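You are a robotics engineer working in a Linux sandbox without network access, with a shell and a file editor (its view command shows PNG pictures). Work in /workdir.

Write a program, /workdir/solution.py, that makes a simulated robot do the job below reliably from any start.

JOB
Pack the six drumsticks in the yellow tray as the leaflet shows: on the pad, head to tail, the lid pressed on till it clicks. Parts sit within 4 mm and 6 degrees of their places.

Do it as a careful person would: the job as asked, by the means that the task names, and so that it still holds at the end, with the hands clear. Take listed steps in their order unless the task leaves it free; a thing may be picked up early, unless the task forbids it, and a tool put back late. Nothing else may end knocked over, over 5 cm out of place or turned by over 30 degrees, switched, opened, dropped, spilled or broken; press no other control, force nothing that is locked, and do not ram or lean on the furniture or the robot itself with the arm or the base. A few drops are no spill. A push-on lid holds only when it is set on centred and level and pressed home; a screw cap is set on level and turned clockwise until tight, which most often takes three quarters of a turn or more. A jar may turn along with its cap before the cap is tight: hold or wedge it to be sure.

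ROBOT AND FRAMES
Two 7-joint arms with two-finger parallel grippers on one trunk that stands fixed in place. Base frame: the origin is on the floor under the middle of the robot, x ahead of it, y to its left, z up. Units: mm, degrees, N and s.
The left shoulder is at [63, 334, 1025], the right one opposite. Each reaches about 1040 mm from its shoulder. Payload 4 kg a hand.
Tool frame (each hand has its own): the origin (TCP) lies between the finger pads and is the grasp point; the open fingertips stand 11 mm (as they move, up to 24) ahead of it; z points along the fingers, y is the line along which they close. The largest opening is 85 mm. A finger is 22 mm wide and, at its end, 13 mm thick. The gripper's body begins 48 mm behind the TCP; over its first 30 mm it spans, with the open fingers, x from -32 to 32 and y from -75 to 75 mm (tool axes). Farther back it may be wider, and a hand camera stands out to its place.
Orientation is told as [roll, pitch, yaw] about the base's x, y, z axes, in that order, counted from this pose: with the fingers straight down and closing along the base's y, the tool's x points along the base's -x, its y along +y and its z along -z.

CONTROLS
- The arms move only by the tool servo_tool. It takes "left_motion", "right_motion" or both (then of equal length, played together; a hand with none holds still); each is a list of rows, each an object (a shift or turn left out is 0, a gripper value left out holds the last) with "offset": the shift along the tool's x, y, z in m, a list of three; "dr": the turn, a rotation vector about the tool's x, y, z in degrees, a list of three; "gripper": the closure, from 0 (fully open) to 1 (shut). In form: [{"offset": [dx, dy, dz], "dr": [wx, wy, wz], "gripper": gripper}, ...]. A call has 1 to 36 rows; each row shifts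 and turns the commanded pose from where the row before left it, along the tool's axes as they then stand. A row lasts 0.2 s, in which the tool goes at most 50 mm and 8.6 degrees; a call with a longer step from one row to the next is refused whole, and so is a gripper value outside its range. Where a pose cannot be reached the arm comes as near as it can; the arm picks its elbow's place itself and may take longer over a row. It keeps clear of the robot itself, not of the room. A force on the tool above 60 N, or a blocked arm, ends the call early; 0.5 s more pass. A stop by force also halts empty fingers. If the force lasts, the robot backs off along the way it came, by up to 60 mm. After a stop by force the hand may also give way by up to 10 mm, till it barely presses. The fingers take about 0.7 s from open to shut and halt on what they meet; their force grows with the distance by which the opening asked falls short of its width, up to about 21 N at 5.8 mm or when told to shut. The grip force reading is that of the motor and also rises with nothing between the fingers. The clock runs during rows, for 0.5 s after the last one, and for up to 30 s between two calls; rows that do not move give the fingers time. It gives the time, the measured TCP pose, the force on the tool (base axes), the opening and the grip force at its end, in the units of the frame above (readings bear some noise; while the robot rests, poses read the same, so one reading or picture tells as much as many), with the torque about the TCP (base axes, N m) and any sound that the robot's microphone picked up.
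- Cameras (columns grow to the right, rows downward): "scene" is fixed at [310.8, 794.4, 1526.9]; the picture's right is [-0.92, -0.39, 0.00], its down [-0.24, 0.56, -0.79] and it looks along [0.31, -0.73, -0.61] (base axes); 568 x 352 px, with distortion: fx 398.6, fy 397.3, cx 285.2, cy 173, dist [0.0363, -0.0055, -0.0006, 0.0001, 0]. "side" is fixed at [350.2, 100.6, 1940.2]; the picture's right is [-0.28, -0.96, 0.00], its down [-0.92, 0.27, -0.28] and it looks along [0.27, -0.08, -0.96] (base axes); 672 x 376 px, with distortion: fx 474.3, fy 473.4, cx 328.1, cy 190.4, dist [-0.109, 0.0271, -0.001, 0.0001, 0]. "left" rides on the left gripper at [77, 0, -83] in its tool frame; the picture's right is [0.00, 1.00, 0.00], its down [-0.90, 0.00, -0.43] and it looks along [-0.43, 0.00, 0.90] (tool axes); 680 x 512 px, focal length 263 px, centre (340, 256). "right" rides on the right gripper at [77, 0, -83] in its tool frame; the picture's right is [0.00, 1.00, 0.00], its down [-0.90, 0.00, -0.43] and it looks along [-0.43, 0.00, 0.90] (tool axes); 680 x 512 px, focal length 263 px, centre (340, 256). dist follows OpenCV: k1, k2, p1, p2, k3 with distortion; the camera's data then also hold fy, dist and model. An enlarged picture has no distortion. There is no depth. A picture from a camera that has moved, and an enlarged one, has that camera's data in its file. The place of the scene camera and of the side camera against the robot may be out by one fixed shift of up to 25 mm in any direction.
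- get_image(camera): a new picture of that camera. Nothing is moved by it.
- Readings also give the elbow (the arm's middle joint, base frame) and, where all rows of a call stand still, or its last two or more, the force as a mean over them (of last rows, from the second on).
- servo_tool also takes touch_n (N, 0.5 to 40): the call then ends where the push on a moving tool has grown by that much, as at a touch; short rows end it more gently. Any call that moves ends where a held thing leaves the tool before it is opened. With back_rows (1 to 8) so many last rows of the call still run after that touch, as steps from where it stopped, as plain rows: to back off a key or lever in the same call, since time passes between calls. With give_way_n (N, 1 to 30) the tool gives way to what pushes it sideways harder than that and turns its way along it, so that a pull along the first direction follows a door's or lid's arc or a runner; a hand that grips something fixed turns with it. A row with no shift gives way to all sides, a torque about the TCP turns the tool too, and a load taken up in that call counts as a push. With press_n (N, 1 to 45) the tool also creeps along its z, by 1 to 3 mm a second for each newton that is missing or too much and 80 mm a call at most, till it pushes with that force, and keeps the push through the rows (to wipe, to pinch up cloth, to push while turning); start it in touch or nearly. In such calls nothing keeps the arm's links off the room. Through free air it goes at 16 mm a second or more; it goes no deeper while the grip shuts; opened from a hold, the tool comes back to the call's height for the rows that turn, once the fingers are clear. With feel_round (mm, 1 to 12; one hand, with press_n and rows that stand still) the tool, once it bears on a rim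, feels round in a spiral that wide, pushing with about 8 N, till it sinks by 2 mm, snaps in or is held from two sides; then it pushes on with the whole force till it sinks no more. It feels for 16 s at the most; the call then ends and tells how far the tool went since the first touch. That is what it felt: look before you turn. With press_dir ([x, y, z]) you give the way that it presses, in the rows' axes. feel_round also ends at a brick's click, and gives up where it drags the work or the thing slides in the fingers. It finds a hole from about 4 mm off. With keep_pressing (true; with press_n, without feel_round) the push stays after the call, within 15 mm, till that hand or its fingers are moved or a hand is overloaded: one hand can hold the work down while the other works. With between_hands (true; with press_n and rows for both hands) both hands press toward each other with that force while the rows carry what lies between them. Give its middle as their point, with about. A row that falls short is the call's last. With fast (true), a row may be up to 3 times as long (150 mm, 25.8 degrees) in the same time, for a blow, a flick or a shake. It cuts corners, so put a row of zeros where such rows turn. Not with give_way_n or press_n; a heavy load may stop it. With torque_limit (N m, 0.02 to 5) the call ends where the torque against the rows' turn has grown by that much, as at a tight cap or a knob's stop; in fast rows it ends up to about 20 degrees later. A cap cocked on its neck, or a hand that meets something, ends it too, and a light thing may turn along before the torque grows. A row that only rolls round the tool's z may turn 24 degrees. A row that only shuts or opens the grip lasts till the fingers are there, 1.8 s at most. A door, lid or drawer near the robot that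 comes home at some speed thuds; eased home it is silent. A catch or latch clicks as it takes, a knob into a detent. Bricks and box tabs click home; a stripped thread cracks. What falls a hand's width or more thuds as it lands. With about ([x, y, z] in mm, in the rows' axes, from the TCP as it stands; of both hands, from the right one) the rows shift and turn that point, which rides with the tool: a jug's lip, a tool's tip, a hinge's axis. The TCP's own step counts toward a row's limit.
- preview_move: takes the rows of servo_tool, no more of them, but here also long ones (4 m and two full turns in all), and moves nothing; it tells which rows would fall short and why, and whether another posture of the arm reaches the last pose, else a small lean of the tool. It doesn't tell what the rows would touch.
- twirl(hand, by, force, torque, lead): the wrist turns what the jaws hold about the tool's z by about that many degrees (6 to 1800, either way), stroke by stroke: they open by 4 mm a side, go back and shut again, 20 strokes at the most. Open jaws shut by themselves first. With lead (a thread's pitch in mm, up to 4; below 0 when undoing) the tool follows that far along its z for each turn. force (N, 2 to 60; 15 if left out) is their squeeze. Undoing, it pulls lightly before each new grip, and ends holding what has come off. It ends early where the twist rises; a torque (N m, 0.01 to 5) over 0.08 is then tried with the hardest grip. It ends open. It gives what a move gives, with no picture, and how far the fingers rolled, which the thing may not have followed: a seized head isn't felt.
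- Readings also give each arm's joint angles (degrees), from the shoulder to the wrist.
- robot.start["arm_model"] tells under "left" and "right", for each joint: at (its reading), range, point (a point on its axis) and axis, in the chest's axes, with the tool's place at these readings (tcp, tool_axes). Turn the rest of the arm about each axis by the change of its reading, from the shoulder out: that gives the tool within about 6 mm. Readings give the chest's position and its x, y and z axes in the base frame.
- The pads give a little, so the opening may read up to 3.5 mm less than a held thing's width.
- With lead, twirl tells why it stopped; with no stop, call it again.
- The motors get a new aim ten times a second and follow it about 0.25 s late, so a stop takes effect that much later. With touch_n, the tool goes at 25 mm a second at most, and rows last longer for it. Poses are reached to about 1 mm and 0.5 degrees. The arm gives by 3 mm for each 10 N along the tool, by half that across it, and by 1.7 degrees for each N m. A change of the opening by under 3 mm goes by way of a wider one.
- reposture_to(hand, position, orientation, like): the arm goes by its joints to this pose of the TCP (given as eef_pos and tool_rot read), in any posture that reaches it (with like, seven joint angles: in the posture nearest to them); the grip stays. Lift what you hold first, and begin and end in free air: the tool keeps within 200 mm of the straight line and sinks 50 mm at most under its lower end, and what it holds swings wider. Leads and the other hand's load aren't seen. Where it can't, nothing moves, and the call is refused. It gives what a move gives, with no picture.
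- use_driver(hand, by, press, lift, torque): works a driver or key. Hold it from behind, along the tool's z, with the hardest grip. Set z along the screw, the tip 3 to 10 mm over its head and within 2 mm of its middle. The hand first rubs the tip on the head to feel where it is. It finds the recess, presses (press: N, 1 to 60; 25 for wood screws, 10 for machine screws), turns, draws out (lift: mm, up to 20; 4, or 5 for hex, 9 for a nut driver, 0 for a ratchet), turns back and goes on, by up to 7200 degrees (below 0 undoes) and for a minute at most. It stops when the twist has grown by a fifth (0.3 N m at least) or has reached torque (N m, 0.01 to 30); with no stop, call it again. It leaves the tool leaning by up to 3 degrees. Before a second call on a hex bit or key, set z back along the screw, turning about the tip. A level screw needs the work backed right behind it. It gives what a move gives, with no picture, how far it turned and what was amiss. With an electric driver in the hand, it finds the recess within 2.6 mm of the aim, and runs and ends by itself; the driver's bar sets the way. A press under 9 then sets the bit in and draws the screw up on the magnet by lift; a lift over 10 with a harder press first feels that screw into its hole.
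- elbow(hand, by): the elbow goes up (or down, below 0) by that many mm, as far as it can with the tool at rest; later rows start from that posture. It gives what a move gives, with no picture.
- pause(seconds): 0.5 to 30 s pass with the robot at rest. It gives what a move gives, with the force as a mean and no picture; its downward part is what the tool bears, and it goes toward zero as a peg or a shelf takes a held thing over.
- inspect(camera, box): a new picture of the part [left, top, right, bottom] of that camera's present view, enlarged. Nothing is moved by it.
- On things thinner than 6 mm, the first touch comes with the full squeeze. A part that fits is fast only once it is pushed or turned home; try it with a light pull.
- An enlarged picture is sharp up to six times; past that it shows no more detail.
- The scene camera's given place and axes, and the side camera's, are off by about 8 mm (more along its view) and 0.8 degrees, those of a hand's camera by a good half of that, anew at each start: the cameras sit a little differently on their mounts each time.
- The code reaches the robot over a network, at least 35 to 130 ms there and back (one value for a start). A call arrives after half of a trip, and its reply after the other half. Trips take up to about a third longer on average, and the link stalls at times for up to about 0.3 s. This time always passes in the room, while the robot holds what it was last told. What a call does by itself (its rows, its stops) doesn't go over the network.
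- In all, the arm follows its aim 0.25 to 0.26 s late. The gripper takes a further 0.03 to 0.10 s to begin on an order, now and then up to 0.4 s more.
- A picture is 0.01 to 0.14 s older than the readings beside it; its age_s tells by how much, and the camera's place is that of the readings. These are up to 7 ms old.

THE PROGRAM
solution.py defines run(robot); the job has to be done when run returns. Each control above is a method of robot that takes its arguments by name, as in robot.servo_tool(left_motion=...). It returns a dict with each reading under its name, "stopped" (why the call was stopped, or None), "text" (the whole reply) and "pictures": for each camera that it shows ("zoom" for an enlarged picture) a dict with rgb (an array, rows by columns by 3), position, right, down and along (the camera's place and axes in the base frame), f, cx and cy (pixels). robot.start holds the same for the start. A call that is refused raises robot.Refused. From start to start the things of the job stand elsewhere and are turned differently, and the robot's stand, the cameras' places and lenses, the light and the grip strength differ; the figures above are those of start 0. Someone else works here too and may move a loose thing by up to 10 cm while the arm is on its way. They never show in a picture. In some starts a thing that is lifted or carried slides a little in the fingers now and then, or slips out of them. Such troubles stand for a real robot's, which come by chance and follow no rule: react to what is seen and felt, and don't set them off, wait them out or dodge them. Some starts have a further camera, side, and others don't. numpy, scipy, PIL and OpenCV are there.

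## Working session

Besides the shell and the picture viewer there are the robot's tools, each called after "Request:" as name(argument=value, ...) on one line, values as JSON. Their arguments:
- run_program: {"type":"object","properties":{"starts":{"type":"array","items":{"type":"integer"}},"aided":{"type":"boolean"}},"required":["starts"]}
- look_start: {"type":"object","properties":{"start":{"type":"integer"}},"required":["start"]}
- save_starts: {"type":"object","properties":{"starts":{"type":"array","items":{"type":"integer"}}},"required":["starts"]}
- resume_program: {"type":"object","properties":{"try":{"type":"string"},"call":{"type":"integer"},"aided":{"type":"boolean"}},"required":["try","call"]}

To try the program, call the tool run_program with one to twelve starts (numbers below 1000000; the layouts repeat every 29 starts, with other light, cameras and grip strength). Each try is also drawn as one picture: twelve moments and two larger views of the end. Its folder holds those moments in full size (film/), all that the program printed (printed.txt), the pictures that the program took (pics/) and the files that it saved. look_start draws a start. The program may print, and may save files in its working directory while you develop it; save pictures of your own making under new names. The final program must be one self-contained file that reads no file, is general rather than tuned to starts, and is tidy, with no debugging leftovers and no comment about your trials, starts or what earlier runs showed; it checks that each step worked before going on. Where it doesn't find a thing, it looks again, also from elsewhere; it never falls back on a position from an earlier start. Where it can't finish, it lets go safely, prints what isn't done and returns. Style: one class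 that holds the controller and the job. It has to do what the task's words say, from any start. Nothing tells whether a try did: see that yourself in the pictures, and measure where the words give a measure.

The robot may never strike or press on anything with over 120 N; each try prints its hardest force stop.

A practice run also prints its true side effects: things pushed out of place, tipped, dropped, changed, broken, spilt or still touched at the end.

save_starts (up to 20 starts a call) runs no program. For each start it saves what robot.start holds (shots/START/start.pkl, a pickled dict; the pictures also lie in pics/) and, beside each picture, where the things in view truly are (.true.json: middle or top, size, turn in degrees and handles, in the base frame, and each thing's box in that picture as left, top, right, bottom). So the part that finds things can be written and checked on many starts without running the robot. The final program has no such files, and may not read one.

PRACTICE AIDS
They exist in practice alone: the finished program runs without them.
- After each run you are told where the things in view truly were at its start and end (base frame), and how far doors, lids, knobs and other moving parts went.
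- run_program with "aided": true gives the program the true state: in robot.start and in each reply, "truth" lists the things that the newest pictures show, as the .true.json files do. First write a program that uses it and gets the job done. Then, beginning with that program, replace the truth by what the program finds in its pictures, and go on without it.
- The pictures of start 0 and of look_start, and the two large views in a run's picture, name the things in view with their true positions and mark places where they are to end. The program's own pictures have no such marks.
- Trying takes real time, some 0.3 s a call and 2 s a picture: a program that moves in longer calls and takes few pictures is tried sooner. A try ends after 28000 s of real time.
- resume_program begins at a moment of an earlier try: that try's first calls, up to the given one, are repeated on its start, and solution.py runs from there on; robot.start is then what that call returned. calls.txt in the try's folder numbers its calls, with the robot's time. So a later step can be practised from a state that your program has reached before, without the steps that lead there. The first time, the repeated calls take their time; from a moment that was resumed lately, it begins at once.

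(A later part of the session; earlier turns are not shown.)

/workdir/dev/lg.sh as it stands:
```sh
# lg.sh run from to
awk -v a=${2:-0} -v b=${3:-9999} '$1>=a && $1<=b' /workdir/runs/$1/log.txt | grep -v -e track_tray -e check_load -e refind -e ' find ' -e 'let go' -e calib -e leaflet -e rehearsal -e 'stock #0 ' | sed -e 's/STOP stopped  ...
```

Request:
run_program(starts=[1000,1001,1002,1003,1004,1005,1006,1007,1008,1009,1010,1011])

```text
start 1000: the program ran to its end; ended at 402 s after 255 calls; force stops 0; side effects: none; picture: runs/024_start1000/film.png
truly, at the start (base frame, mm): yellow meat tray middle [638.0, 6.0, 855.0], turned -171.0 degrees; white soaker pad middle [557.0, 275.0, 859.0], turned -90.0 degrees; chicken drumstick middle [576.0, -257.0, 862.0], turned 7.0 degrees; chicken drumstick middle [574.0, -345.0, 862.0], turned -12.0 degrees; chicken drumstick middle [578.0, -432.0, 862.0], turned 176.0 degrees; chicken drumstick middle [710.0, -259.0, 862.0], turned -174.0 degrees; chicken drumstick middle [708.0, -347.0, 862.0], turned 9.0 degrees; chicken drumstick middle [709.0, -434.0, 862.0], turned -6.0 degrees; clear pack lid middle [692.0, 275.0, 867.0], turned -90.0 degrees; steel chicken tray middle [642.0, -345.0, 846.0], turned -90.0 degrees
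truly, at the end (base frame, mm): yellow meat tray middle [637.0, 4.0, 855.0], turned -171.0 degrees; white soaker pad middle [637.0, 4.0, 845.0], turned 9.0 degrees; chicken drumstick middle [729.0, 22.0, 865.0], turned -82.0 degrees; chicken drumstick middle [692.0, 11.0, 865.0], turned 98.0 degrees; chicken drumstick middle [546.0, -11.0, 865.0], turned 100.0 degrees; chicken drumstick middle [655.0, 7.0, 865.0], turned -81.0 degrees; chicken drumstick middle [620.0, -2.0, 865.0], turned 99.0 degrees; chicken drumstick middle [582.0, -1.0, 865.0], turned -81.0 degrees; clear pack lid middle [637.0, 4.0, 887.0], turned 9.0 degrees; steel chicken tray middle [642.0, -345.0, 846.0], turned -90.0 degrees; blue parts tray middle [642.0, 275.0, 849.0], turned -90.0 degrees
== step 8 | Six drumsticks are packed on the pad and the lid has clicked. real 448

start 1001: the program ran to its end; ended at 454 s after 339 calls; force stops 0; side effects: none; picture: runs/024_start1001/film.png
truly, at the start (base frame, mm): yellow meat tray middle [633.0, 12.0, 855.0], turned -128.0 degrees; white soaker pad middle [557.0, 325.0, 859.0], turned -90.0 degrees; chicken drumstick middle [576.0, -207.0, 862.0], turned 7.0 degrees; chicken drumstick middle [574.0, -295.0, 862.0], turned -12.0 degrees; chicken drumstick middle [578.0, -382.0, 862.0], turned 176.0 degrees; chicken drumstick middle [699.0, -480.0, 858.0], turned -173.0 degrees; chicken drumstick middle [708.0, -297.0, 862.0], turned 9.0 degrees; chicken drumstick middle [709.0, -384.0, 862.0], turned -6.0 degrees; clear pack lid middle [692.0, 325.0, 867.0], turned -90.0 degrees
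truly, at the end (base frame, mm): yellow meat tray middle [632.0, 13.0, 855.0], turned -128.0 degrees; white soaker pad middle [633.0, 13.0, 845.0], turned -128.0 degrees; chicken drumstick middle [686.0, 86.0, 865.0], turned -38.0 degrees; chicken drumstick middle [594.0, -30.0, 865.0], turned -37.0 degrees; chicken drumstick middle [575.0, -61.0, 865.0], turned 142.0 degrees; chicken drumstick middle [667.0, 53.0, 865.0], turned 141.0 degrees; chicken drumstick middle [622.0, -4.0, 865.0], turned 142.0 degrees; chicken drumstick middle [640.0, 28.0, 865.0], turned -38.0 degrees; clear pack lid middle [632.0, 13.0, 887.0], turned 52.0 degrees; blue parts tray middle [642.0, 325.0, 849.0], turned -90.0 degrees; steel chicken tray middle [642.0, -295.0, 846.0], turned -90.0 degrees
== step 10 SEEK 1 pick False 1 EXAMINE 2 | Six drumsticks are packed on the pad and the lid has clicked. real 527

start 1002: the program ran to its end; ended at 572 s after 443 calls; force stops 0; side effects: none; picture: runs/024_start1002/film.png
truly, at the start (base frame, mm): yellow meat tray middle [641.0, 58.0, 855.0], turned -74.0 degrees; white soaker pad middle [607.0, 375.0, 859.0], turned -90.0 degrees; chicken drumstick middle [626.0, -157.0, 862.0], turned 7.0 degrees; chicken drumstick middle [624.0, -245.0, 862.0], turned -12.0 degrees; chicken drumstick middle [760.0, -415.0, 858.0], turned -2.0 degrees; chicken drumstick middle [760.0, -159.0, 862.0], turned -174.0 degrees; chicken drumstick middle [758.0, -247.0, 862.0], turned 9.0 degrees; chicken drumstick middle [759.0, -334.0, 862.0], turned -6.0 degrees; clear pack lid middle [742.0, 375.0, 867.0], turned -90.0 degrees; steel chicken tray middle [692.0, -245.0, 846.0], turned -90.0 degrees; blue parts tray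 middle [692.0, 375.0, 849.0], turned -90.0 degrees
truly, at the end (base frame, mm): yellow meat tray middle [641.0, 58.0, 855.0], turned -74.0 degrees; white soaker pad middle [640.0, 58.0, 845.0], turned -74.0 degrees; chicken drumstick middle [649.0, 40.0, 865.0], turned -164.0 degrees; chicken drumstick middle [668.0, -29.0, 865.0], turned -164.0 degrees; chicken drumstick middle [613.0, 146.0, 865.0], turned 16.0 degrees; chicken drumstick middle [626.0, 113.0, 865.0], turned -164.0 degrees; chicken drumstick middle [633.0, 75.0, 865.0], turned 16.0 degrees; chicken drumstick middle [654.0, 5.0, 865.0], turned 16.0 degrees; clear pack lid middle [641.0, 58.0, 887.0], turned 106.0 degrees; blue parts tray middle [692.0, 375.0, 849.0], turned -90.0 degrees; steel chicken tray middle [692.0, -245.0, 846.0], turned -90.0 degrees
== step 14 ASIDE 1 pick False 1 failed 4 EXAMINE 8 | Six drumsticks are packed on the pad and the lid has clicked. real 740

start 1003: the program ran to its end; ended at 621 s after 438 calls; force stops 0; side effects: none; picture: runs/024_start1003/film.png
truly, at the start (base frame, mm): yellow meat tray middle [569.0, 5.0, 855.0], turned -87.0 degrees; white soaker pad middle [554.0, 356.0, 859.0], turned -86.0 degrees; chicken drumstick middle [576.0, -207.0, 862.0], turned 7.0 degrees; chicken drumstick middle [574.0, -295.0, 862.0], turned -12.0 degrees; chicken drumstick middle [578.0, -382.0, 862.0], turned 176.0 degrees; chicken drumstick middle [708.0, -80.0, 858.0], turned 85.0 degrees; chicken drumstick middle [708.0, -297.0, 862.0], turned 9.0 degrees; chicken drumstick middle [605.0, -510.0, 858.0], turned -165.0 degrees; clear pack lid middle [689.0, 366.0, 867.0], turned -86.0 degrees; steel chicken tray middle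 [642.0, -295.0, 846.0], turned -90.0 degrees
truly, at the end (base frame, mm): yellow meat tray middle [569.0, 5.0, 855.0], turned -87.0 degrees; white soaker pad middle [569.0, 4.0, 845.0], turned -87.0 degrees; chicken drumstick middle [565.0, 25.0, 865.0], turned 1.0 degrees; chicken drumstick middle [569.0, -50.0, 865.0], turned 3.0 degrees; chicken drumstick middle [574.0, -87.0, 865.0], turned -177.0 degrees; chicken drumstick middle [567.0, 61.0, 865.0], turned -178.0 degrees; chicken drumstick middle [563.0, 97.0, 865.0], turned 3.0 degrees; chicken drumstick middle [571.0, -13.0, 865.0], turned -178.0 degrees; clear pack lid middle [569.0, 5.0, 887.0], turned 93.0 degrees; blue parts tray middle [639.0, 362.0, 849.0], turned -86.0 degrees; steel chicken tray middle [642.0, -295.0, 846.0], turned -90.0 degrees
== step 17 left the tool 5 ASIDE 2 SEEK 5 pick False 2 failed 7 EXAMINE 3 | Six drumsticks are packed on the pad and the lid has clicked. real 677

start 1004: the program ran to its end; ended at 378 s after 247 calls; force stops 0; side effects: none; picture: runs/024_start1004/film.png
truly, at the start (base frame, mm): yellow meat tray middle [641.0, 125.0, 855.0], turned -117.0 degrees; white soaker pad middle [565.0, 457.0, 859.0], turned -83.0 degrees; chicken drumstick middle [576.0, -107.0, 862.0], turned 7.0 degrees; chicken drumstick middle [574.0, -195.0, 862.0], turned -12.0 degrees; chicken drumstick middle [578.0, -282.0, 862.0], turned 176.0 degrees; chicken drumstick middle [710.0, -109.0, 862.0], turned -174.0 degrees; chicken drumstick middle [708.0, -197.0, 862.0], turned 9.0 degrees; chicken drumstick middle [709.0, -284.0, 862.0], turned -6.0 degrees; clear pack lid middle [699.0, 474.0, 867.0], turned -83.0 degrees; steel chicken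 tray middle [642.0, -195.0, 846.0], turned -90.0 degrees
truly, at the end (base frame, mm): yellow meat tray middle [637.0, 127.0, 855.0], turned -117.0 degrees; white soaker pad middle [639.0, 127.0, 845.0], turned -117.0 degrees; chicken drumstick middle [663.0, 175.0, 865.0], turned 153.0 degrees; chicken drumstick middle [676.0, 210.0, 865.0], turned -27.0 degrees; chicken drumstick middle [596.0, 45.0, 865.0], turned 153.0 degrees; chicken drumstick middle [630.0, 111.0, 865.0], turned 153.0 degrees; chicken drumstick middle [609.0, 80.0, 865.0], turned -27.0 degrees; chicken drumstick middle [642.0, 143.0, 865.0], turned -26.0 degrees; clear pack lid middle [637.0, 127.0, 887.0], turned 63.0 degrees; blue parts tray middle [649.0, 468.0, 849.0], turned -83.0 degrees; steel chicken tray middle [642.0, -195.0, 846.0], turned -90.0 degrees
== step 8 | Six drumsticks are packed on the pad and the lid has clicked. real 426

start 1005: the program ran to its end; ended at 581 s after 366 calls; force stops 0; side effects: none; picture: runs/024_start1005/film.png
truly, at the start (base frame, mm): yellow meat tray middle [632.0, 32.0, 855.0], turned 2.0 degrees; white soaker pad middle [557.0, 325.0, 859.0], turned -90.0 degrees; chicken drumstick middle [530.0, -110.0, 858.0], turned 176.0 degrees; chicken drumstick middle [545.0, -226.0, 862.0], turned -110.0 degrees; chicken drumstick middle [604.0, -517.0, 858.0], turned -19.0 degrees; chicken drumstick middle [710.0, -209.0, 862.0], turned -174.0 degrees; chicken drumstick middle [708.0, -297.0, 862.0], turned 9.0 degrees; chicken drumstick middle [709.0, -384.0, 862.0], turned -6.0 degrees; clear pack lid middle [692.0, 325.0, 867.0], turned -90.0 degrees; blue parts tray middle [642.0, 325.0, 849.0], turned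 -90.0 degrees; steel chicken tray middle [642.0, -295.0, 846.0], turned -90.0 degrees
truly, at the end (base frame, mm): yellow meat tray middle [631.0, 31.0, 855.0], turned 2.0 degrees; white soaker pad middle [632.0, 32.0, 845.0], turned -177.0 degrees; chicken drumstick middle [720.0, 36.0, 865.0], turned -87.0 degrees; chicken drumstick middle [687.0, 31.0, 865.0], turned 92.0 degrees; chicken drumstick middle [576.0, 32.0, 865.0], turned -88.0 degrees; chicken drumstick middle [649.0, 32.0, 865.0], turned -88.0 degrees; chicken drumstick middle [540.0, 24.0, 865.0], turned 92.0 degrees; chicken drumstick middle [613.0, 28.0, 865.0], turned 92.0 degrees; clear pack lid middle [631.0, 31.0, 887.0], turned 2.0 degrees; blue parts tray middle [642.0, 325.0, 849.0], turned -90.0 degrees; steel chicken tray middle [642.0, -295.0, 846.0], turned -90.0 degrees
truly, parts that move: bucket handle turns from 93 (shut) to -93 (open) degrees: 93 at the start, 93 to 93 on the way, 93 at the end
== step 12 left the tool 1 ASIDE 1 SEEK 4 SURVEY 1 pick False 1 failed 3 EXAMINE 6 | Six drumsticks are packed on the pad and the lid has clicked. real 682

start 1006: the program ran to its end; ended at 426 s after 292 calls; force stops 0; side effects: none; picture: runs/024_start1006/film.png
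truly, at the start (base frame, mm): yellow meat tray middle [681.0, 9.0, 855.0], turned 24.0 degrees; white soaker pad middle [607.0, 325.0, 859.0], turned -90.0 degrees; chicken drumstick middle [626.0, -207.0, 862.0], turned 7.0 degrees; chicken drumstick middle [610.0, -333.0, 862.0], turned -144.0 degrees; chicken drumstick middle [716.0, -491.0, 858.0], turned -8.0 degrees; chicken drumstick middle [760.0, -209.0, 862.0], turned -174.0 degrees; chicken drumstick middle [758.0, -297.0, 862.0], turned 9.0 degrees; chicken drumstick middle [759.0, -384.0, 862.0], turned -6.0 degrees; clear pack lid middle [742.0, 325.0, 867.0], turned -90.0 degrees; blue parts tray middle [692.0, 325.0, 849.0], turned -90.0 degrees
truly, at the end (base frame, mm): yellow meat tray middle [682.0, 9.0, 855.0], turned 24.0 degrees; white soaker pad middle [682.0, 8.0, 845.0], turned 23.0 degrees; chicken drumstick middle [764.0, 48.0, 865.0], turned -66.0 degrees; chicken drumstick middle [598.0, -30.0, 865.0], turned 114.0 degrees; chicken drumstick middle [631.0, -10.0, 865.0], turned -66.0 degrees; chicken drumstick middle [695.0, 17.0, 865.0], turned -66.0 degrees; chicken drumstick middle [665.0, -1.0, 865.0], turned 113.0 degrees; chicken drumstick middle [732.0, 28.0, 865.0], turned 113.0 degrees; clear pack lid middle [682.0, 9.0, 887.0], turned 24.0 degrees; blue parts tray middle [692.0, 325.0, 849.0], turned -90.0 degrees; steel chicken tray middle [692.0, -295.0, 846.0], turned -90.0 degrees
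== step 9 left the tool 1 SEEK 1 failed 1 EXAMINE 1 | Six drumsticks are packed on the pad and the lid has clicked. real 527

start 1007: the program ran to its end; ended at 1033 s after 757 calls; force stops 0; side effects: none; picture: runs/024_start1007/film.png
truly, at the start (base frame, mm): yellow meat tray middle [625.0, -40.0, 855.0], turned 19.0 degrees; white soaker pad middle [557.0, 306.0, 859.0], turned -86.0 degrees; chicken drumstick middle [576.0, -257.0, 862.0], turned 7.0 degrees; chicken drumstick middle [574.0, -345.0, 862.0], turned -12.0 degrees; chicken drumstick middle [578.0, -432.0, 862.0], turned 176.0 degrees; chicken drumstick middle [710.0, -259.0, 862.0], turned -174.0 degrees; chicken drumstick middle [708.0, -347.0, 862.0], turned 9.0 degrees; chicken drumstick middle [600.0, -546.0, 858.0], turned -49.0 degrees; clear pack lid middle [692.0, 316.0, 867.0], turned -86.0 degrees; steel chicken tray middle [642.0, -345.0, 846.0], turned -90.0 degrees; blue parts tray middle [642.0, 312.0, 849.0], turned -86.0 degrees
truly, at the end (base frame, mm): yellow meat tray middle [622.0, -39.0, 855.0], turned 19.0 degrees; white soaker pad middle [623.0, -39.0, 845.0], turned -161.0 degrees; chicken drumstick middle [570.0, -55.0, 865.0], turned -71.0 degrees; chicken drumstick middle [638.0, -30.0, 865.0], turned -71.0 degrees; chicken drumstick middle [536.0, -71.0, 865.0], turned 109.0 degrees; chicken drumstick middle [707.0, -8.0, 865.0], turned -70.0 degrees; chicken drumstick middle [605.0, -50.0, 865.0], turned 109.0 degrees; chicken drumstick middle [675.0, -25.0, 865.0], turned 109.0 degrees; clear pack lid middle [622.0, -39.0, 887.0], turned 19.0 degrees; blue parts tray middle [642.0, 312.0, 849.0], turned -86.0 degrees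; steel chicken tray middle [642.0, -345.0, 846.0], turned -90.0 degrees
== step 24 left the tool 1 SEEK 1 failed 16 EXAMINE 16 | Six drumsticks are packed on the pad and the lid has clicked. real 1161

start 1008: the program ran to its end; ended at 424 s after 290 calls; force stops 0; side effects: none; picture: runs/024_start1008/film.png
truly, at the start (base frame, mm): yellow meat tray middle [643.0, 27.0, 855.0], turned -79.0 degrees; white soaker pad middle [607.0, 325.0, 859.0], turned -90.0 degrees; chicken drumstick middle [603.0, -534.0, 858.0], turned -39.0 degrees; chicken drumstick middle [624.0, -295.0, 862.0], turned -12.0 degrees; chicken drumstick middle [628.0, -382.0, 862.0], turned 176.0 degrees; chicken drumstick middle [760.0, -209.0, 862.0], turned -174.0 degrees; chicken drumstick middle [758.0, -297.0, 862.0], turned 9.0 degrees; chicken drumstick middle [759.0, -384.0, 862.0], turned -6.0 degrees; clear pack lid middle [742.0, 325.0, 867.0], turned -90.0 degrees; blue parts tray middle [692.0, 325.0, 849.0], turned -90.0 degrees
truly, at the end (base frame, mm): yellow meat tray middle [645.0, 26.0, 855.0], turned -78.0 degrees; white soaker pad middle [644.0, 26.0, 845.0], turned -79.0 degrees; chicken drumstick middle [649.0, 9.0, 865.0], turned -168.0 degrees; chicken drumstick middle [639.0, 43.0, 865.0], turned 12.0 degrees; chicken drumstick middle [665.0, -63.0, 865.0], turned -168.0 degrees; chicken drumstick middle [636.0, 81.0, 865.0], turned -168.0 degrees; chicken drumstick middle [653.0, -28.0, 865.0], turned 11.0 degrees; chicken drumstick middle [624.0, 115.0, 865.0], turned 12.0 degrees; clear pack lid middle [645.0, 26.0, 887.0], turned -79.0 degrees; blue parts tray middle [692.0, 325.0, 849.0], turned -90.0 degrees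; steel chicken tray middle [692.0, -295.0, 846.0], turned -90.0 degrees
== step 9 left the tool 2 SEEK 1 failed 2 EXAMINE 1 | Six drumsticks are packed on the pad and the lid has clicked. real 485

start 1009: the program ran to its end; ended at 421 s after 310 calls; force stops 0; side effects: none; picture: runs/024_start1009/film.png
truly, at the start (base frame, mm): yellow meat tray middle [627.0, 216.0, 855.0], turned -12.0 degrees; white soaker pad middle [561.0, 499.0, 859.0], turned -91.0 degrees; chicken drumstick middle [674.0, 35.0, 858.0], turned -32.0 degrees; chicken drumstick middle [574.0, -145.0, 862.0], turned -12.0 degrees; chicken drumstick middle [578.0, -232.0, 862.0], turned 176.0 degrees; chicken drumstick middle [710.0, -59.0, 862.0], turned -174.0 degrees; chicken drumstick middle [708.0, -147.0, 862.0], turned 9.0 degrees; chicken drumstick middle [709.0, -234.0, 862.0], turned -6.0 degrees; clear pack lid middle [696.0, 496.0, 867.0], turned -91.0 degrees; blue parts tray middle [646.0, 497.0, 849.0], turned -91.0 degrees
truly, at the end (base frame, mm): yellow meat tray middle [625.0, 217.0, 855.0], turned -12.0 degrees; white soaker pad middle [625.0, 216.0, 845.0], turned -12.0 degrees; chicken drumstick middle [572.0, 231.0, 865.0], turned -102.0 degrees; chicken drumstick middle [679.0, 205.0, 865.0], turned 78.0 degrees; chicken drumstick middle [642.0, 217.0, 865.0], turned -101.0 degrees; chicken drumstick middle [714.0, 201.0, 865.0], turned -101.0 degrees; chicken drumstick middle [606.0, 218.0, 865.0], turned 78.0 degrees; chicken drumstick middle [534.0, 233.0, 865.0], turned 78.0 degrees; clear pack lid middle [625.0, 217.0, 887.0], turned 168.0 degrees; blue parts tray middle [646.0, 497.0, 849.0], turned -91.0 degrees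; steel chicken tray middle [642.0, -145.0, 846.0], turned -90.0 degrees
truly, parts that move: bucket handle turns from 93 (shut) to -93 (open) degrees: 93 at the start, 93 to 93 on the way, 93 at the end; spray bottle trigger turns from 0 (shut) to 20 (open) degrees: -0 at the start, -0 to -0 on the way, -0 at the end
== step 10 left the tool 2 SEEK 1 failed 2 EXAMINE 2 | Six drumsticks are packed on the pad and the lid has clicked. real 482

start 1010: the program ran to its end; ended at 399 s after 270 calls; force stops 0; side effects: none; picture: runs/024_start1010/film.png
truly, at the start (base frame, mm): yellow meat tray middle [639.0, 57.0, 855.0], turned -70.0 degrees; white soaker pad middle [557.0, 375.0, 859.0], turned -90.0 degrees; chicken drumstick middle [576.0, -157.0, 862.0], turned 7.0 degrees; chicken drumstick middle [574.0, -245.0, 862.0], turned -12.0 degrees; chicken drumstick middle [578.0, -332.0, 862.0], turned 176.0 degrees; chicken drumstick middle [710.0, -159.0, 862.0], turned -174.0 degrees; chicken drumstick middle [708.0, -247.0, 862.0], turned 9.0 degrees; chicken drumstick middle [610.0, -482.0, 858.0], turned -35.0 degrees; clear pack lid middle [692.0, 375.0, 867.0], turned -90.0 degrees; steel chicken tray middle [642.0, -245.0, 846.0], turned -90.0 degrees; blue parts tray middle [642.0, 375.0, 849.0], turned -90.0 degrees
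truly, at the end (base frame, mm): yellow meat tray middle [640.0, 56.0, 855.0], turned -70.0 degrees; white soaker pad middle [641.0, 56.0, 845.0], turned -70.0 degrees; chicken drumstick middle [621.0, 110.0, 865.0], turned -165.0 degrees; chicken drumstick middle [632.0, 72.0, 865.0], turned 19.0 degrees; chicken drumstick middle [674.0, -28.0, 865.0], turned -160.0 degrees; chicken drumstick middle [649.0, 37.0, 865.0], turned -156.0 degrees; chicken drumstick middle [657.0, 3.0, 865.0], turned 20.0 degrees; chicken drumstick middle [605.0, 142.0, 865.0], turned 20.0 degrees; clear pack lid middle [640.0, 56.0, 887.0], turned 110.0 degrees; blue parts tray middle [642.0, 375.0, 849.0], turned -90.0 degrees; steel chicken tray middle [642.0, -245.0, 846.0], turned -90.0 degrees
truly, parts that move: bucket handle turns from 93 (shut) to -93 (open) degrees: 93 at the start, 93 to 93 on the way, 93 at the end
== step 9 SEEK 1 failed 1 EXAMINE 1 | Six drumsticks are packed on the pad and the lid has clicked. real 501

start 1011: the program ran to its end; ended at 441 s after 301 calls; force stops 0; side effects: none; picture: runs/024_start1011/film.png
truly, at the start (base frame, mm): yellow meat tray middle [621.0, 82.0, 855.0], turned 23.0 degrees; white soaker pad middle [557.0, 375.0, 859.0], turned -90.0 degrees; chicken drumstick middle [576.0, -157.0, 862.0], turned 7.0 degrees; chicken drumstick middle [574.0, -245.0, 862.0], turned -12.0 degrees; chicken drumstick middle [578.0, -332.0, 862.0], turned 176.0 degrees; chicken drumstick middle [710.0, -159.0, 862.0], turned -174.0 degrees; chicken drumstick middle [708.0, -247.0, 862.0], turned 9.0 degrees; chicken drumstick middle [709.0, -334.0, 862.0], turned -6.0 degrees; clear pack lid middle [692.0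, 375.0, 867.0], turned -90.0 degrees; blue parts tray middle [642.0, 375.0, 849.0], turned -90.0 degrees
truly, at the end (base frame, mm): yellow meat tray middle [627.0, 87.0, 855.0], turned 23.0 degrees; white soaker pad middle [626.0, 88.0, 845.0], turned -157.0 degrees; chicken drumstick middle [679.0, 107.0, 865.0], turned 112.0 degrees; chicken drumstick middle [709.0, 125.0, 865.0], turned -67.0 degrees; chicken drumstick middle [542.0, 49.0, 865.0], turned 114.0 degrees; chicken drumstick middle [643.0, 95.0, 865.0], turned -68.0 degrees; chicken drumstick middle [610.0, 77.0, 865.0], turned 114.0 degrees; chicken drumstick middle [575.0, 67.0, 865.0], turned -67.0 degrees; clear pack lid middle [627.0, 87.0, 887.0], turned 23.0 degrees; blue parts tray middle [642.0, 375.0, 849.0], turned -90.0 degrees; steel chicken tray middle [642.0, -245.0, 846.0], turned -90.0 degrees
truly, parts that move: bucket handle turns from 93 (shut) to -93 (open) degrees: 93 at the start, 93 to 93 on the way, 93 at the end
== step 9 EXAMINE 1 | Six drumsticks are packed on the pad and the lid has clicked. real 486
```

```bash
cd /workdir && ls && ls runs | tail -15 && wc -l dev/sol.py && cat dev/cv.sh
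```

```text
dev
pics
runs
shots
solution.py
start0
view
023_start6
023_start7
023_start8
024_start1000
024_start1001
024_start1002
024_start1003
024_start1004
024_start1005
024_start1006
024_start1007
024_start1008
024_start1009
024_start1010
024_start1011
1427 dev/sol.py
# cv.sh run from to
bash /workdir/dev/lg.sh $1 ${2:-0} ${3:-9999} 130 | grep -v -e review -e truly -e STOP -e stock -e EXAMINE -e MISROLL | sed -e 's/drumstick/d/g' -e 's/== step/=/' | awk '{printf "%s; ", $0}' | sed 's/; *\([0-9]* =\)/\n\1/g' | cut -c1-${4:-230}
```

```bash
cd /workdir && sed -n 1,480p dev/sol.py
```

```text
"""Packs six drumsticks head to tail on the pad in the yellow tray and presses the lid on.

All seeing is done with the two hand cameras: a thing is spotted by its colour in a top view and
then measured by fitting its outline to the edges in the picture. Lengths are in mm and angles in
degrees. A pose is a 4 x 4 matrix, in the base frame unless said otherwise. A thing's own frame
has its origin under its middle, z up and x along its length (a drumstick's towards its knob).
"""
from itertools import product
from types import SimpleNamespace as Record

import cv2
import numpy as np
from numpy.linalg import inv, norm
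from scipy import ndimage
from scipy.interpolate import PchipInterpolator
from scipy.optimize import least_squares, linear_sum_assignment
from scipy.spatial.transform import Rotation


# ---------------------------------------------------------------------------------- geometry

def turn(vector):
    return Rotation.from_rotvec(np.array(vector, float), degrees=True).as_matrix()


def frame(position=(0, 0, 0), rotation=np.eye(3)):
    pose = np.zeros(np.broadcast_shapes(np.shape(position)[:-1], rotation.shape[:-2]) + (4, 4))
    pose[..., :3, :3], pose[..., :3, 3], pose[..., 3, 3] = rotation, position, 1
    return pose


def flat(x, y, z, yaw):
    return frame((x, y, z), turn((0, 0, yaw)))


def nudge(step):
    """The pose given by a shift and a rotation vector."""
    return frame(step[:3], turn(step[3:]))


def gap(start, end):
    """The shift and rotation vector from one pose to another, in the axes of the first."""
    step = inv(start) @ end
    return np.r_[step[:3, 3], Rotation.from_matrix(step[:3, :3]).as_rotvec(degrees=True)]


def near(first, second, distance, angle=180):
    step = gap(first, second)
    return norm(step[:3]) <= distance and norm(step[3:]) <= angle


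def raised(pose, height):
    return frame((0, 0, height)) @ pose


def moved(pose, points):
    return points @ np.swapaxes(pose[..., :3, :3], -1, -2) + pose[..., None, :3, 3]


def unit(vectors):
    return vectors / np.maximum(norm(vectors, axis=-1, keepdims=True), 1e-9)


def box(xs, ys, zs):
    return np.array(list(product(xs, ys, zs)), float)


def wrap(angle):
    return (angle + 180) % 360 - 180


def heading(vector):
    return np.degrees(np.arctan2(vector[..., 1], vector[..., 0]))


def pointing(yaw, lean):
    """Tool axes: fingers down, turned by yaw, then leant by a level rotation vector."""
    return turn(np.asarray(lean) @ np.eye(3)[:2]) @ turn(np.multiply.outer(yaw, UP)) @ DOWN


def slopes(poses):
    """The angles by which the x and the y axis point upwards."""
    return np.degrees(np.arcsin(poses[..., 2, :2].clip(-1, 1)))


def yaw_and_lean(pose):
    lean = unit(np.cross(-UP, pose[:3, 2])) * np.degrees(np.arccos(np.clip(-pose[2, 2], -1, 1)))
    return heading((turn(-lean) @ pose[:3, :3] @ DOWN)[:, 0]), lean[:2]


def fingertip(opening):
    """How far the fingertips stand ahead of the TCP."""
    return np.sqrt(57.1 ** 2 - (opening / 2 - 5) ** 2) - 32


def slab(size, rim=None):
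    """Points on a box's top or, with rim, on its rim and on a floor inside at that height."""
    half = np.divide(size[:2], 2)
    points = box(*(np.linspace(-side, side, int(side / 1.5)) for side in half), size[2:])
    if rim:
        points[(np.abs(points[:, :2]) < half - 5).all(1), 2] = rim
    return points


def drumstick_skin():
    """Points and normals of a drumstick's surface, as a grid of rings along its length."""
    x, half_width, half_height, middle = np.array([
        (-62.5, 0, 0, 18.2), (-61.5, 5.9, 5.5, 18.3), (-59, 11.5, 9.7, 18.3), (-55, 16, 13.2, 18.2),
        (-49, 19.7, 15.8, 18.2), (-42, 22.3, 17.3, 18.2), (-34, 22.7, 17.6, 18.3),
        (-25, 22.1, 17.2, 18.2), (-15, 20.2, 15.8, 17.6), (-5, 16.7, 13.4, 16.4),
        (5, 13.7, 11.2, 15.1), (15, 11, 9.4, 13.8), (25, 8.9, 7.9, 12.7), (35, 7.8, 7.1, 11.9),
        (43, 8.3, 7.4, 11.6), (49, 9.9, 8.1, 11.3), (54, 11.7, 9, 10.8), (58, 10.6, 7.8, 10.8),
        (61, 7.2, 5.2, 10.7), (62.5, 0, 0, 10.6)]).T
    along, around = np.linspace(0, np.pi, 49)[1:-1, None], np.linspace(0, 2 * np.pi, 25)
    a, b, z = (PchipInterpolator(np.arccos(x / x[0]), values)(along)
               for values in (half_width, half_height, middle))
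    cos, sin = np.cos(around), np.sin(around)
    points = np.dstack([x[0] * np.cos(along) + 0 * cos, a * cos, z + b * sin])
    ring = np.dstack([0 * a * cos, -a * sin, b * cos])
    return points, unit(np.cross(ring, np.gradient(points, axis=0)))


# --------------------------------------------------------------------------------- the robot

UP = np.array([0, 0, 1.0])
DOWN = np.diag([-1.0, 1.0, -1.0])
SIDES = {'left': 1, 'right': -1}
SHOULDER = np.array([60, 330, 1025.0])
UPPER_ARM, FOREARM, WRIST = 420.8, 314.3, 309.5
EASY_JOINTS = [0, 15, 0, 80, 0, 90, 0]
CAMERA = frame((77, 0, -83), turn((0, -25.47, 0)) @ turn((0, 0, 90)))
CAMERA_HULL = np.vstack([box((98,), (-22, 22), (-70, -105)), box((60,), (-22, 22), (-60,))])
HAND_HULL = np.vstack([CAMERA_HULL, box((-32, 32), (-75, 75), (-48,)), box((-45, 80), (-48, 48), (-170,))])

# -------------------------------------------------------------------------------- the things

TRAY = (241.7, 143.7, 30)
TRAY_FLOOR = 7
PAD = (180, 56, 3)
PLAY = 3                 # of the pad in its recess in the tray's floor
LID = (250, 152, 47.5)
LABEL = (100, 40)
STRIPE = 11.7
SKIN, SKIN_NORMALS = drumstick_skin()
SPINE = frame((-34, 0, 18.3), turn((0, 5, 0)))   # the line about which a drumstick rolls
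ROLLS = (0, 31, -31, 69, -69, 111, -111, 147, -147, 180)   # the angles at which it comes to rest

# What the fingertips keep off: they may touch a floor, but pass a little over all else.
SURFACES = {'tray': slab((*TRAY[:2], TRAY[2] + 1), TRAY_FLOOR), 'pad': slab(PAD),
            'lid': slab((*LID[:2], 40)), 'drumstick': SKIN.reshape(-1, 3) + 1.5 * UP,
            'ground': slab((110, 140, 4))}

# For each part: its bounding box; the points where the fingers may hold it, the best first; its
# width there; how far the fingertips go past such a point, and by how much less they may; the
# opening they come with; the leans that the grasp allows; and the distance and angle from its
# place beyond which the part is set again.
PARTS = {
    'pad': Record(size=PAD, holds=[(x, 0, 1.5) for x in (0, 30, -30, 60, -60)], width=56, bite=3,
                  spare=2.5, opening=65, pitches=range(-35, 36, 5), rolls=[0], tolerance=(2.3, 2.2)),
    'drumstick': Record(size=(125, 46, 36), holds=[(-31, 0, 18.3)], width=45.5, bite=2.5, spare=6,
                        opening=62, pitches=range(-35, 36, 5), rolls=range(-40, 41, 5),
                        tolerance=(2.9, 4.5)),
    'lid': Record(size=LID, holds=[(0, 0, 42)], width=46, bite=5, spare=0, opening=66,
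                  pitches=range(-20, 21, 5), rolls=range(-6, 7, 2), tolerance=(3.9, 3)),
}

# The leaflet's steps, each with its place in the tray's frame: the pad, three drumsticks one
# way, three the other way between them, and the lid.
STEPS = [Record(kind='pad', place=flat(0, 0, 4, 0)),
         *(Record(kind='drumstick', place=flat(36.6 * (slot - 2.5), -2.6 * way, TRAY_FLOOR, 90 * way))
           for slot, way in ((0, 1), (2, 1), (4, 1), (1, -1), (3, -1), (5, -1))),
         Record(kind='lid', place=flat(0, 0, 24, 0))]

COUNTER_HEIGHTS = np.arange(750, 930, 25)   # the heights at which the tray is sought at first
FALLEN_HEIGHTS = (4, 18, 32)                # those over the counter at which a lost part is sought
LIFT = 60                # parts are carried this far over their places
CLOSE = 12               # the height of the last aim before a part goes in
SQUEEZE = 15             # the fingers are told to close by this much more than a part's width
STRADDLE = 64            # the opening with which the fingertips come down to slide the pad
DRIFT = 0.1              # a dropped drumstick slips towards its head by this share of the drop
RIGHTING = 60            # one move rolls a drumstick back by up to this angle
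RELAY = 45               # the cost of setting a part down on the way and taking it anew

# Weights of a picture's channels (yellow, white, red, warm, bright) that fall off at an edge.
YELLOW_EDGE, WHITE_EDGE, RED_EDGE = np.eye(5)[:3]
SKIN_EDGE = np.array([0, 0.6, 1.5, 1.5, 0.5])
TRACE_STEP = 0.25
OUTLINE_TRUST = {'tray': 0.5, 'pad': 3, 'drumstick': 0.3, 'lid': 5}

# How far a pose may be from its guess: along the thing's x, y, z and about them.
ROUGH = np.array([8, 8, 8, 3, 4, 7])
FALLEN = np.array([5, 5, 6, 4, 5, 4])
LYING = np.array([5, 5, 3, 1.5, 2, 4])
ROLLED = np.array([3, 3, 2, 1, 1.5, 3])
HELD = np.array([4, 3, 4, 2, 5, 3])
STANDING = np.array([3, 3, 1, 0.1, 0.1, 1.5])


def new_job(kind, hand, pose, grasp, target, cost, sliding=None):
    """One move of a part by one hand, from its pose to a target. The grasp is the tool's pose in
    the part's frame. If the part is being packed, place is the target in the tray's frame. If it
    isn't lifted, it is sliding 'between' or 'under' the fingertips."""
    return Record(kind=kind, hand=hand, pose=pose, grasp=grasp, target=target, cost=cost,
                  sliding=sliding, place=None)


def changed(job, **changes):
    return Record(**{**vars(job), **changes})


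class Packer:
    """The controller and the job."""

    def __init__(self, robot):
        self.robot, self.state = robot, robot.start
        self.random = np.random.default_rng(0)
        self.mount = {hand: np.eye(4) for hand in SIDES}     # each camera's error on its mount
        self.shift = {hand: np.zeros(3) for hand in SIDES}   # makes both cameras agree
        self.bias = {hand: np.zeros(3) for hand in SIDES}    # from the reading to the camera's tool
        self.balance = {}
        self.parked = set()
        self.job = self.load = None
        self.clicked = False
        self.counter = self.tray = self.leaflet = None
        self.loose = {kind: [] for kind in PARTS}
        self.rests = {kind: [] for kind in PARTS}            # where parts lay before they were taken
        self.examined = []                                   # poses of drumsticks whose roll is certain
        self.packed = set()
        self.misses = []                                     # grasps that came to nothing
        self.doubts = 0                                      # jobs in a row that took hold of nothing
        self.lost_at = None
        self.begun = 0
        self.surveys = 0

    # ------------------------------------------------------------------------------ moving

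    def call(self, control, **arguments):
        self.state = getattr(self.robot, control)(**arguments)
        self.clicked |= any(word in str(self.state.get('heard')) for word in ('snap', 'click'))
        return self.state

    def reading(self, hand):
        angles = Rotation.from_euler('xyz', self.state[f'{hand}_tool_rot'], degrees=True)
        return frame(self.state[f'{hand}_eef_pos'], angles.as_matrix() @ DOWN)

    def tool(self, hand):
        return frame(self.shift[hand] + self.bias[hand]) @ self.reading(hand)

    def opening(self, hand):
        return self.state[f'{hand}_gripper_width']

    def roll(self, hand):
        return -SIDES[hand] * self.state[f'{hand}_joint angles'][6]

    def grip(self, hand, opening):
        closure = float(np.clip((85.3 - opening) / 84.7, 0, 1))
        self.call('servo_tool', **{f'{hand}_motion': [{'gripper': closure}]})

    @staticmethod
    def posture(hand, poses):
        """With the elbow up: the wrist's distance and bearing, its bend and its roll."""
        fingers = poses[..., :3, 2]
        reach = poses[..., :3, 3] - WRIST * fingers - SHOULDER * (1, SIDES[hand], 1)
        span, along = norm(reach, axis=-1, keepdims=True), unit(reach)
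        cos = np.clip((span ** 2 + FOREARM ** 2 - UPPER_ARM ** 2) / (2 * span * FOREARM), -1, 1)
        forearm = cos * along - np.sqrt(1 - cos ** 2) * unit(UP - along[..., 2:] * along)
        hinge = np.einsum('...i,...ij->...j', np.cross(forearm, fingers), poses[..., :3, :3])
        return Record(span=span[..., 0], bearing=heading(reach),
                      bend=np.degrees(np.arccos((forearm * fingers).sum(-1))),
                      roll=np.degrees(np.arctan2(hinge[..., 0], -hinge[..., 1])))

    def strain(self, hand, poses):
        """0 for easy poses, 1 at the arm's limits and more beyond them."""
        arm = self.posture(hand, poses)
        return np.max([0 * arm.span, (arm.span - 695) / 32, (arm.bend - 100) / 13,
                       (45 - arm.bend) / 10, (np.abs(arm.roll) - 140) / 28], axis=0)

    def room(self, poses, points=HAND_HULL):
        """How far these points of the tool keep from the leaflet."""
        if self.leaflet is None:
            return np.full(poses.shape[:-2], np.inf)
        return moved(inv(self.leaflet) @ poses, points)[..., 2].min(-1)

    def effort(self, hand, poses):
        """What it costs to go to these poses; infinite where the hand can't or mustn't."""
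        strain, room = self.strain(hand, poses), self.room(poses)
        free = (room > 8) & (moved(poses, CAMERA_HULL)[..., 2].min(-1) > self.counter + 50)
        return np.where(free & (strain < 1), 12 * strain ** 2 + np.maximum(25 - room, 0), np.inf)

    @staticmethod
    def shares(distance, angle, stride):
        """The progress after each row of a move that starts and ends gently."""
        count = int(np.ceil(max(distance / stride, angle / 7.5, 1e-3)))
        steps = np.ones(count) if count < 3 else np.r_[0.5, np.ones(count - 1), 0.5]
        return np.cumsum(steps) / steps.sum()

    def route(self, hand, start, roll, goal, loaded):
        """Poses along a way to the goal that suits the wrist and keeps off the leaflet."""
        (yaw, lean), (end_yaw, end_lean) = yaw_and_lean(start), yaw_and_lean(goal)
        first, last = self.posture(hand, start), self.posture(hand, goal)
        swing = last.bearing - first.bearing + last.roll - roll
        swing += wrap(end_yaw - yaw - swing)
        shift = goal[:3, 3] - start[:3, 3]
        angle = abs(swing) + norm(end_lean - lean)
        hull = HAND_HULL
        if loaded:
            x, y, z = PARTS[loaded.kind].size
            corners = box((-x / 2, x / 2), (-y / 2, y / 2), (0, z))
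            hull = np.vstack([hull, moved(loaded.held, corners)])
        ways = []
        for back, up in ((0, 0), (25, 10), (50, 20), (80, 35), (120, 50), (160, 70)):
            share = self.shares(norm(shift) + 2.5 * back, angle, 30 if loaded else 40)
            bow = np.outer(np.sin(np.pi * share), (-back, 0, up))
            if loaded:
                slant = gap(start, frame(rotation=turn(-swing * UP)) @ goal)[3:]
                axes = turn(np.outer(share * swing, UP)) @ start[:3, :3] @ turn(np.outer(share, slant))
            else:
                axes = pointing(yaw + share * swing, lean + np.outer(share, end_lean - lean))
            poses = frame(start[:3, 3] + np.outer(share, shift) + bow, axes)
            room, strain = self.room(poses, hull), self.strain(hand, poses)
            spare = min(25, self.room(start, hull) - 2, room[-1] - 2)
            detour = back / (12 if loaded else 200)     # a load should stay over the counter
            ways.append((max(spare - room.min(), 0) + 100 * max(strain.max() - 1, 0) + detour, poses))
        return min(ways, key=lambda way: way[0])[1]

    @staticmethod
    def rows(start, poses):
        steps = (gap(a, b) for a, b in zip([start, *poses], poses))
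        return [{'offset': (step[:3] / 1000).tolist(), 'dr': step[3:].tolist()} for step in steps]

    def follow(self, hand, poses, **limits):
        """Goes through the poses; False if something stopped the arm or it fell short."""
        self.parked.discard(hand)
        rows = self.rows(self.tool(hand), poses)
        for first in range(0, len(rows), 36):
            if first and not near(self.tool(hand), poses[first - 1], 15, 6):
                return False
            if self.call('servo_tool', **{f'{hand}_motion': rows[first:first + 36]}, **limits)['stopped']:
                return False
        return True

    def can_follow(self, hand, poses):
        try:
            reply = self.robot.preview_move(**{f'{hand}_motion': self.rows(self.tool(hand), poses)})
        except self.robot.Refused:
            return False
        return 'fall short' not in reply['text']

    def glide(self, hand, goal, stride=15, **limits):
        """A short, straight move."""
        start = self.tool(hand)
        step = gap(start, goal)
        shares = self.shares(norm(step[:3]), 2 * norm(step[3:]), stride)
        return self.follow(hand, [start @ nudge(share * step) for share in shares], **limits)

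    def settle(self, hand, goal, touch=5):
        """Goes to the goal gently and exactly; False if the hand meets something."""
        for _ in range(4):
            if near(self.tool(hand), goal, 0.7, 0.4):
                break
            if not self.glide(hand, goal, stride=5, touch_n=touch):
                return False
        return True

    def travel(self, hand, goal):
        """A long move through free air; tells whether the hand got there."""
        done = self.follow(hand, self.route(hand, self.tool(hand), self.roll(hand), goal, self.load))
        return done and near(self.tool(hand), goal, 10, 4)

    def park(self, hand):
        """Takes the hand out of the way and eases the arm's posture."""
        if hand in self.parked:
            return
        position = np.array([400, 400 * SIDES[hand], 1120.0])
        home = frame(position, pointing(180, (0, 0)))
        self.travel(hand, home)
        joints = self.state[f'{hand}_joint angles']
        if joints[1] < 0 or abs(joints[4]) > 25 or not near(self.tool(hand), home, 15, 5):
            try:
                self.call('reposture_to', hand=hand, position=position.tolist(),
                          orientation=[0, 0, 180], like=EASY_JOINTS)
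            except self.robot.Refused:
                pass
        self.parked.add(hand)

    @staticmethod
    def other(hand):
        return 'left' if hand == 'right' else 'right'

    def make_way(self, hand):
        self.park(self.other(hand))

    # ------------------------------------------------------------------------------ seeing

    def look(self, hand):
        """A picture of the hand's camera, with its colours balanced and the gripper masked."""
        shot = self.robot.get_image(camera=hand)['pictures'][hand]
        axes = Rotation.from_matrix(np.array([shot['right'], shot['down'], shot['along']]).T)
        rgb = cv2.GaussianBlur(shot['rgb'].astype(np.float32), (0, 0), 0.8)
        if hand not in self.balance:
            top, low = rgb.max(2), rgb.min(2)
            grey = rgb[(low > 50) & (top < 240) & (low > 0.7 * top)]
            self.balance[hand] = np.median(grey.mean(1, keepdims=True) / grey, axis=0)
        rgb = np.minimum(rgb * self.balance[hand], 255 * self.balance[hand].min())
        r, g, b = rgb.transpose(2, 0, 1)
        yellow = np.minimum(r, g) - b
        picture = Record(hand=hand, given=frame(shot['position'], axes.as_matrix()), rgb=rgb,
                         f=shot['f'], centre=np.array([shot['cx'], shot['cy']]) - 0.5,
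                         channels=np.dstack([yellow, rgb.min(2), r - g, r - b, r, yellow / (r + 20)]),
                         tints=self.tints(rgb), clear=np.ones(r.shape, np.float32))
        self.bias[hand] = (picture.given @ inv(CAMERA) - self.reading(hand))[:3, 3]
        half, tip = self.opening(hand) / 2, fingertip(self.opening(hand))
        pieces = (box((-11, 10), (half, half + 8), (tip, tip - 38)),
                  box((-12, 12), (half + 5, half + 16), (tip - 22, tip - 45)),
                  np.vstack([box((12,), (half + 8, half + 20), (tip - 38,)),
                             box((-7, 9), (half + 38,), (tip - 50, tip - 62))]),
                  np.vstack([box((19,), (half - 2, half + 14), (tip - 42,)), box((19,), (6, 36), (-80,))]),
                  box((13,), (half / 2 + 28, 110), (-54, -80)),
                  box((32,), (0, 40), (-57, -85)))
        for piece, side in product(pieces, (1, -1)):
            self.cover(picture, moved(self.tool(hand), piece * (1, side, 1)))
        return picture

    @staticmethod
    def tints(rgb):
        """How much each pixel has each thing's colour, from 0 to 1."""
        r, g, b = rgb.transpose(2, 0, 1) / (rgb.max(2) + 10)
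        white = rgb.min(2)
        values = {'tray': (np.minimum(r, g) - b - 0.12) / 0.25,
                  'pad': np.minimum(white / np.percentile(white, 97), (white / (rgb.max(2) + 10) - 0.45) / 0.2),
                  'lid': (r - np.maximum(g, b) - 0.25) / 0.25,
                  'drumstick': np.min([(r - b - 0.03) / 0.12, (r - g - 0.35 * (r - b)) / 0.03,
                                       (0.55 - r + g) / 0.1], axis=0)}
        return {kind: value.clip(0, 1).astype(np.float32) for kind, value in values.items()}

    def camera(self, picture):
        return frame(self.shift[picture.hand]) @ picture.given @ self.mount[picture.hand]

    def project(self, picture, points):
        """Pixels of points; those behind the camera land far outside the picture."""
        local = moved(inv(self.camera(picture)), points)
        pixels = picture.f * local[..., :2] / np.maximum(local[..., 2:], 1) + picture.centre
        return np.where(local[..., 2:] > 1, pixels.clip(-9000, 9000), -9000).astype(np.float32)

    def cover(self, picture, points):
        """Masks the part of a picture that a body with these corners hides."""
        hull = cv2.convexHull(self.project(picture, points).round().astype(np.int32))
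        cv2.fillConvexPoly(picture.clear, hull, 0)
        cv2.polylines(picture.clear, [hull], True, 0, 3)

    @staticmethod
    def outline(kind, eye):
        """A thing's outline as seen from a point in its frame: points, normals and edge colours."""
        if kind == 'drumstick':
            facing = (SKIN_NORMALS * (SKIN - eye)).sum(-1)
            both = np.dstack([SKIN, SKIN_NORMALS])
            found = []
            for a, b in ((np.s_[:-1], np.s_[1:]), (np.s_[:, :-1], np.s_[:, 1:])):
                turns = facing[a] * facing[b] < 0
                share = facing[a][turns] / (facing[a][turns] - facing[b][turns])
                found.append(both[a][turns] + share[:, None] * (both[b][turns] - both[a][turns]))
            found = np.vstack(found)
            return found[:, :3], unit(found[:, 3:]), np.tile(SKIN_EDGE, (len(found), 1))
        if kind == 'lid':
            x, y = np.divide(LABEL, 2)
            top, line, corner = LID[2], y - STRIPE, 2
            edges = [((-x, line), (-x, -y), WHITE_EDGE), ((-x, -y), (x, -y), WHITE_EDGE),
                     ((x, -y), (x, line), WHITE_EDGE), ((x, line), (x, y), RED_EDGE),
                     ((x, y), (-x, y), RED_EDGE), ((-x, y), (-x, line), RED_EDGE),
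                     ((-x, line), (x, line), RED_EDGE)]
        else:
            size, colour, corner = (TRAY, YELLOW_EDGE, 14) if kind == 'tray' else (PAD, WHITE_EDGE, 3)
            x, y, top = np.divide(size, (2, 2, 1))
            corners = [(-x, -y), (x, -y), (x, y), (-x, y)]
            edges = [(corners[side - 1], corners[side], colour) for side in range(4)]
        points, normals, colours = [], [], []
        for start, end, colour in edges:
            start, end = np.r_[start, top], np.r_[end, top]
            length, along = norm(end - start), unit(end - start)
            if kind == 'tray' and (eye - start) @ np.cross(along, UP) > 0:
```

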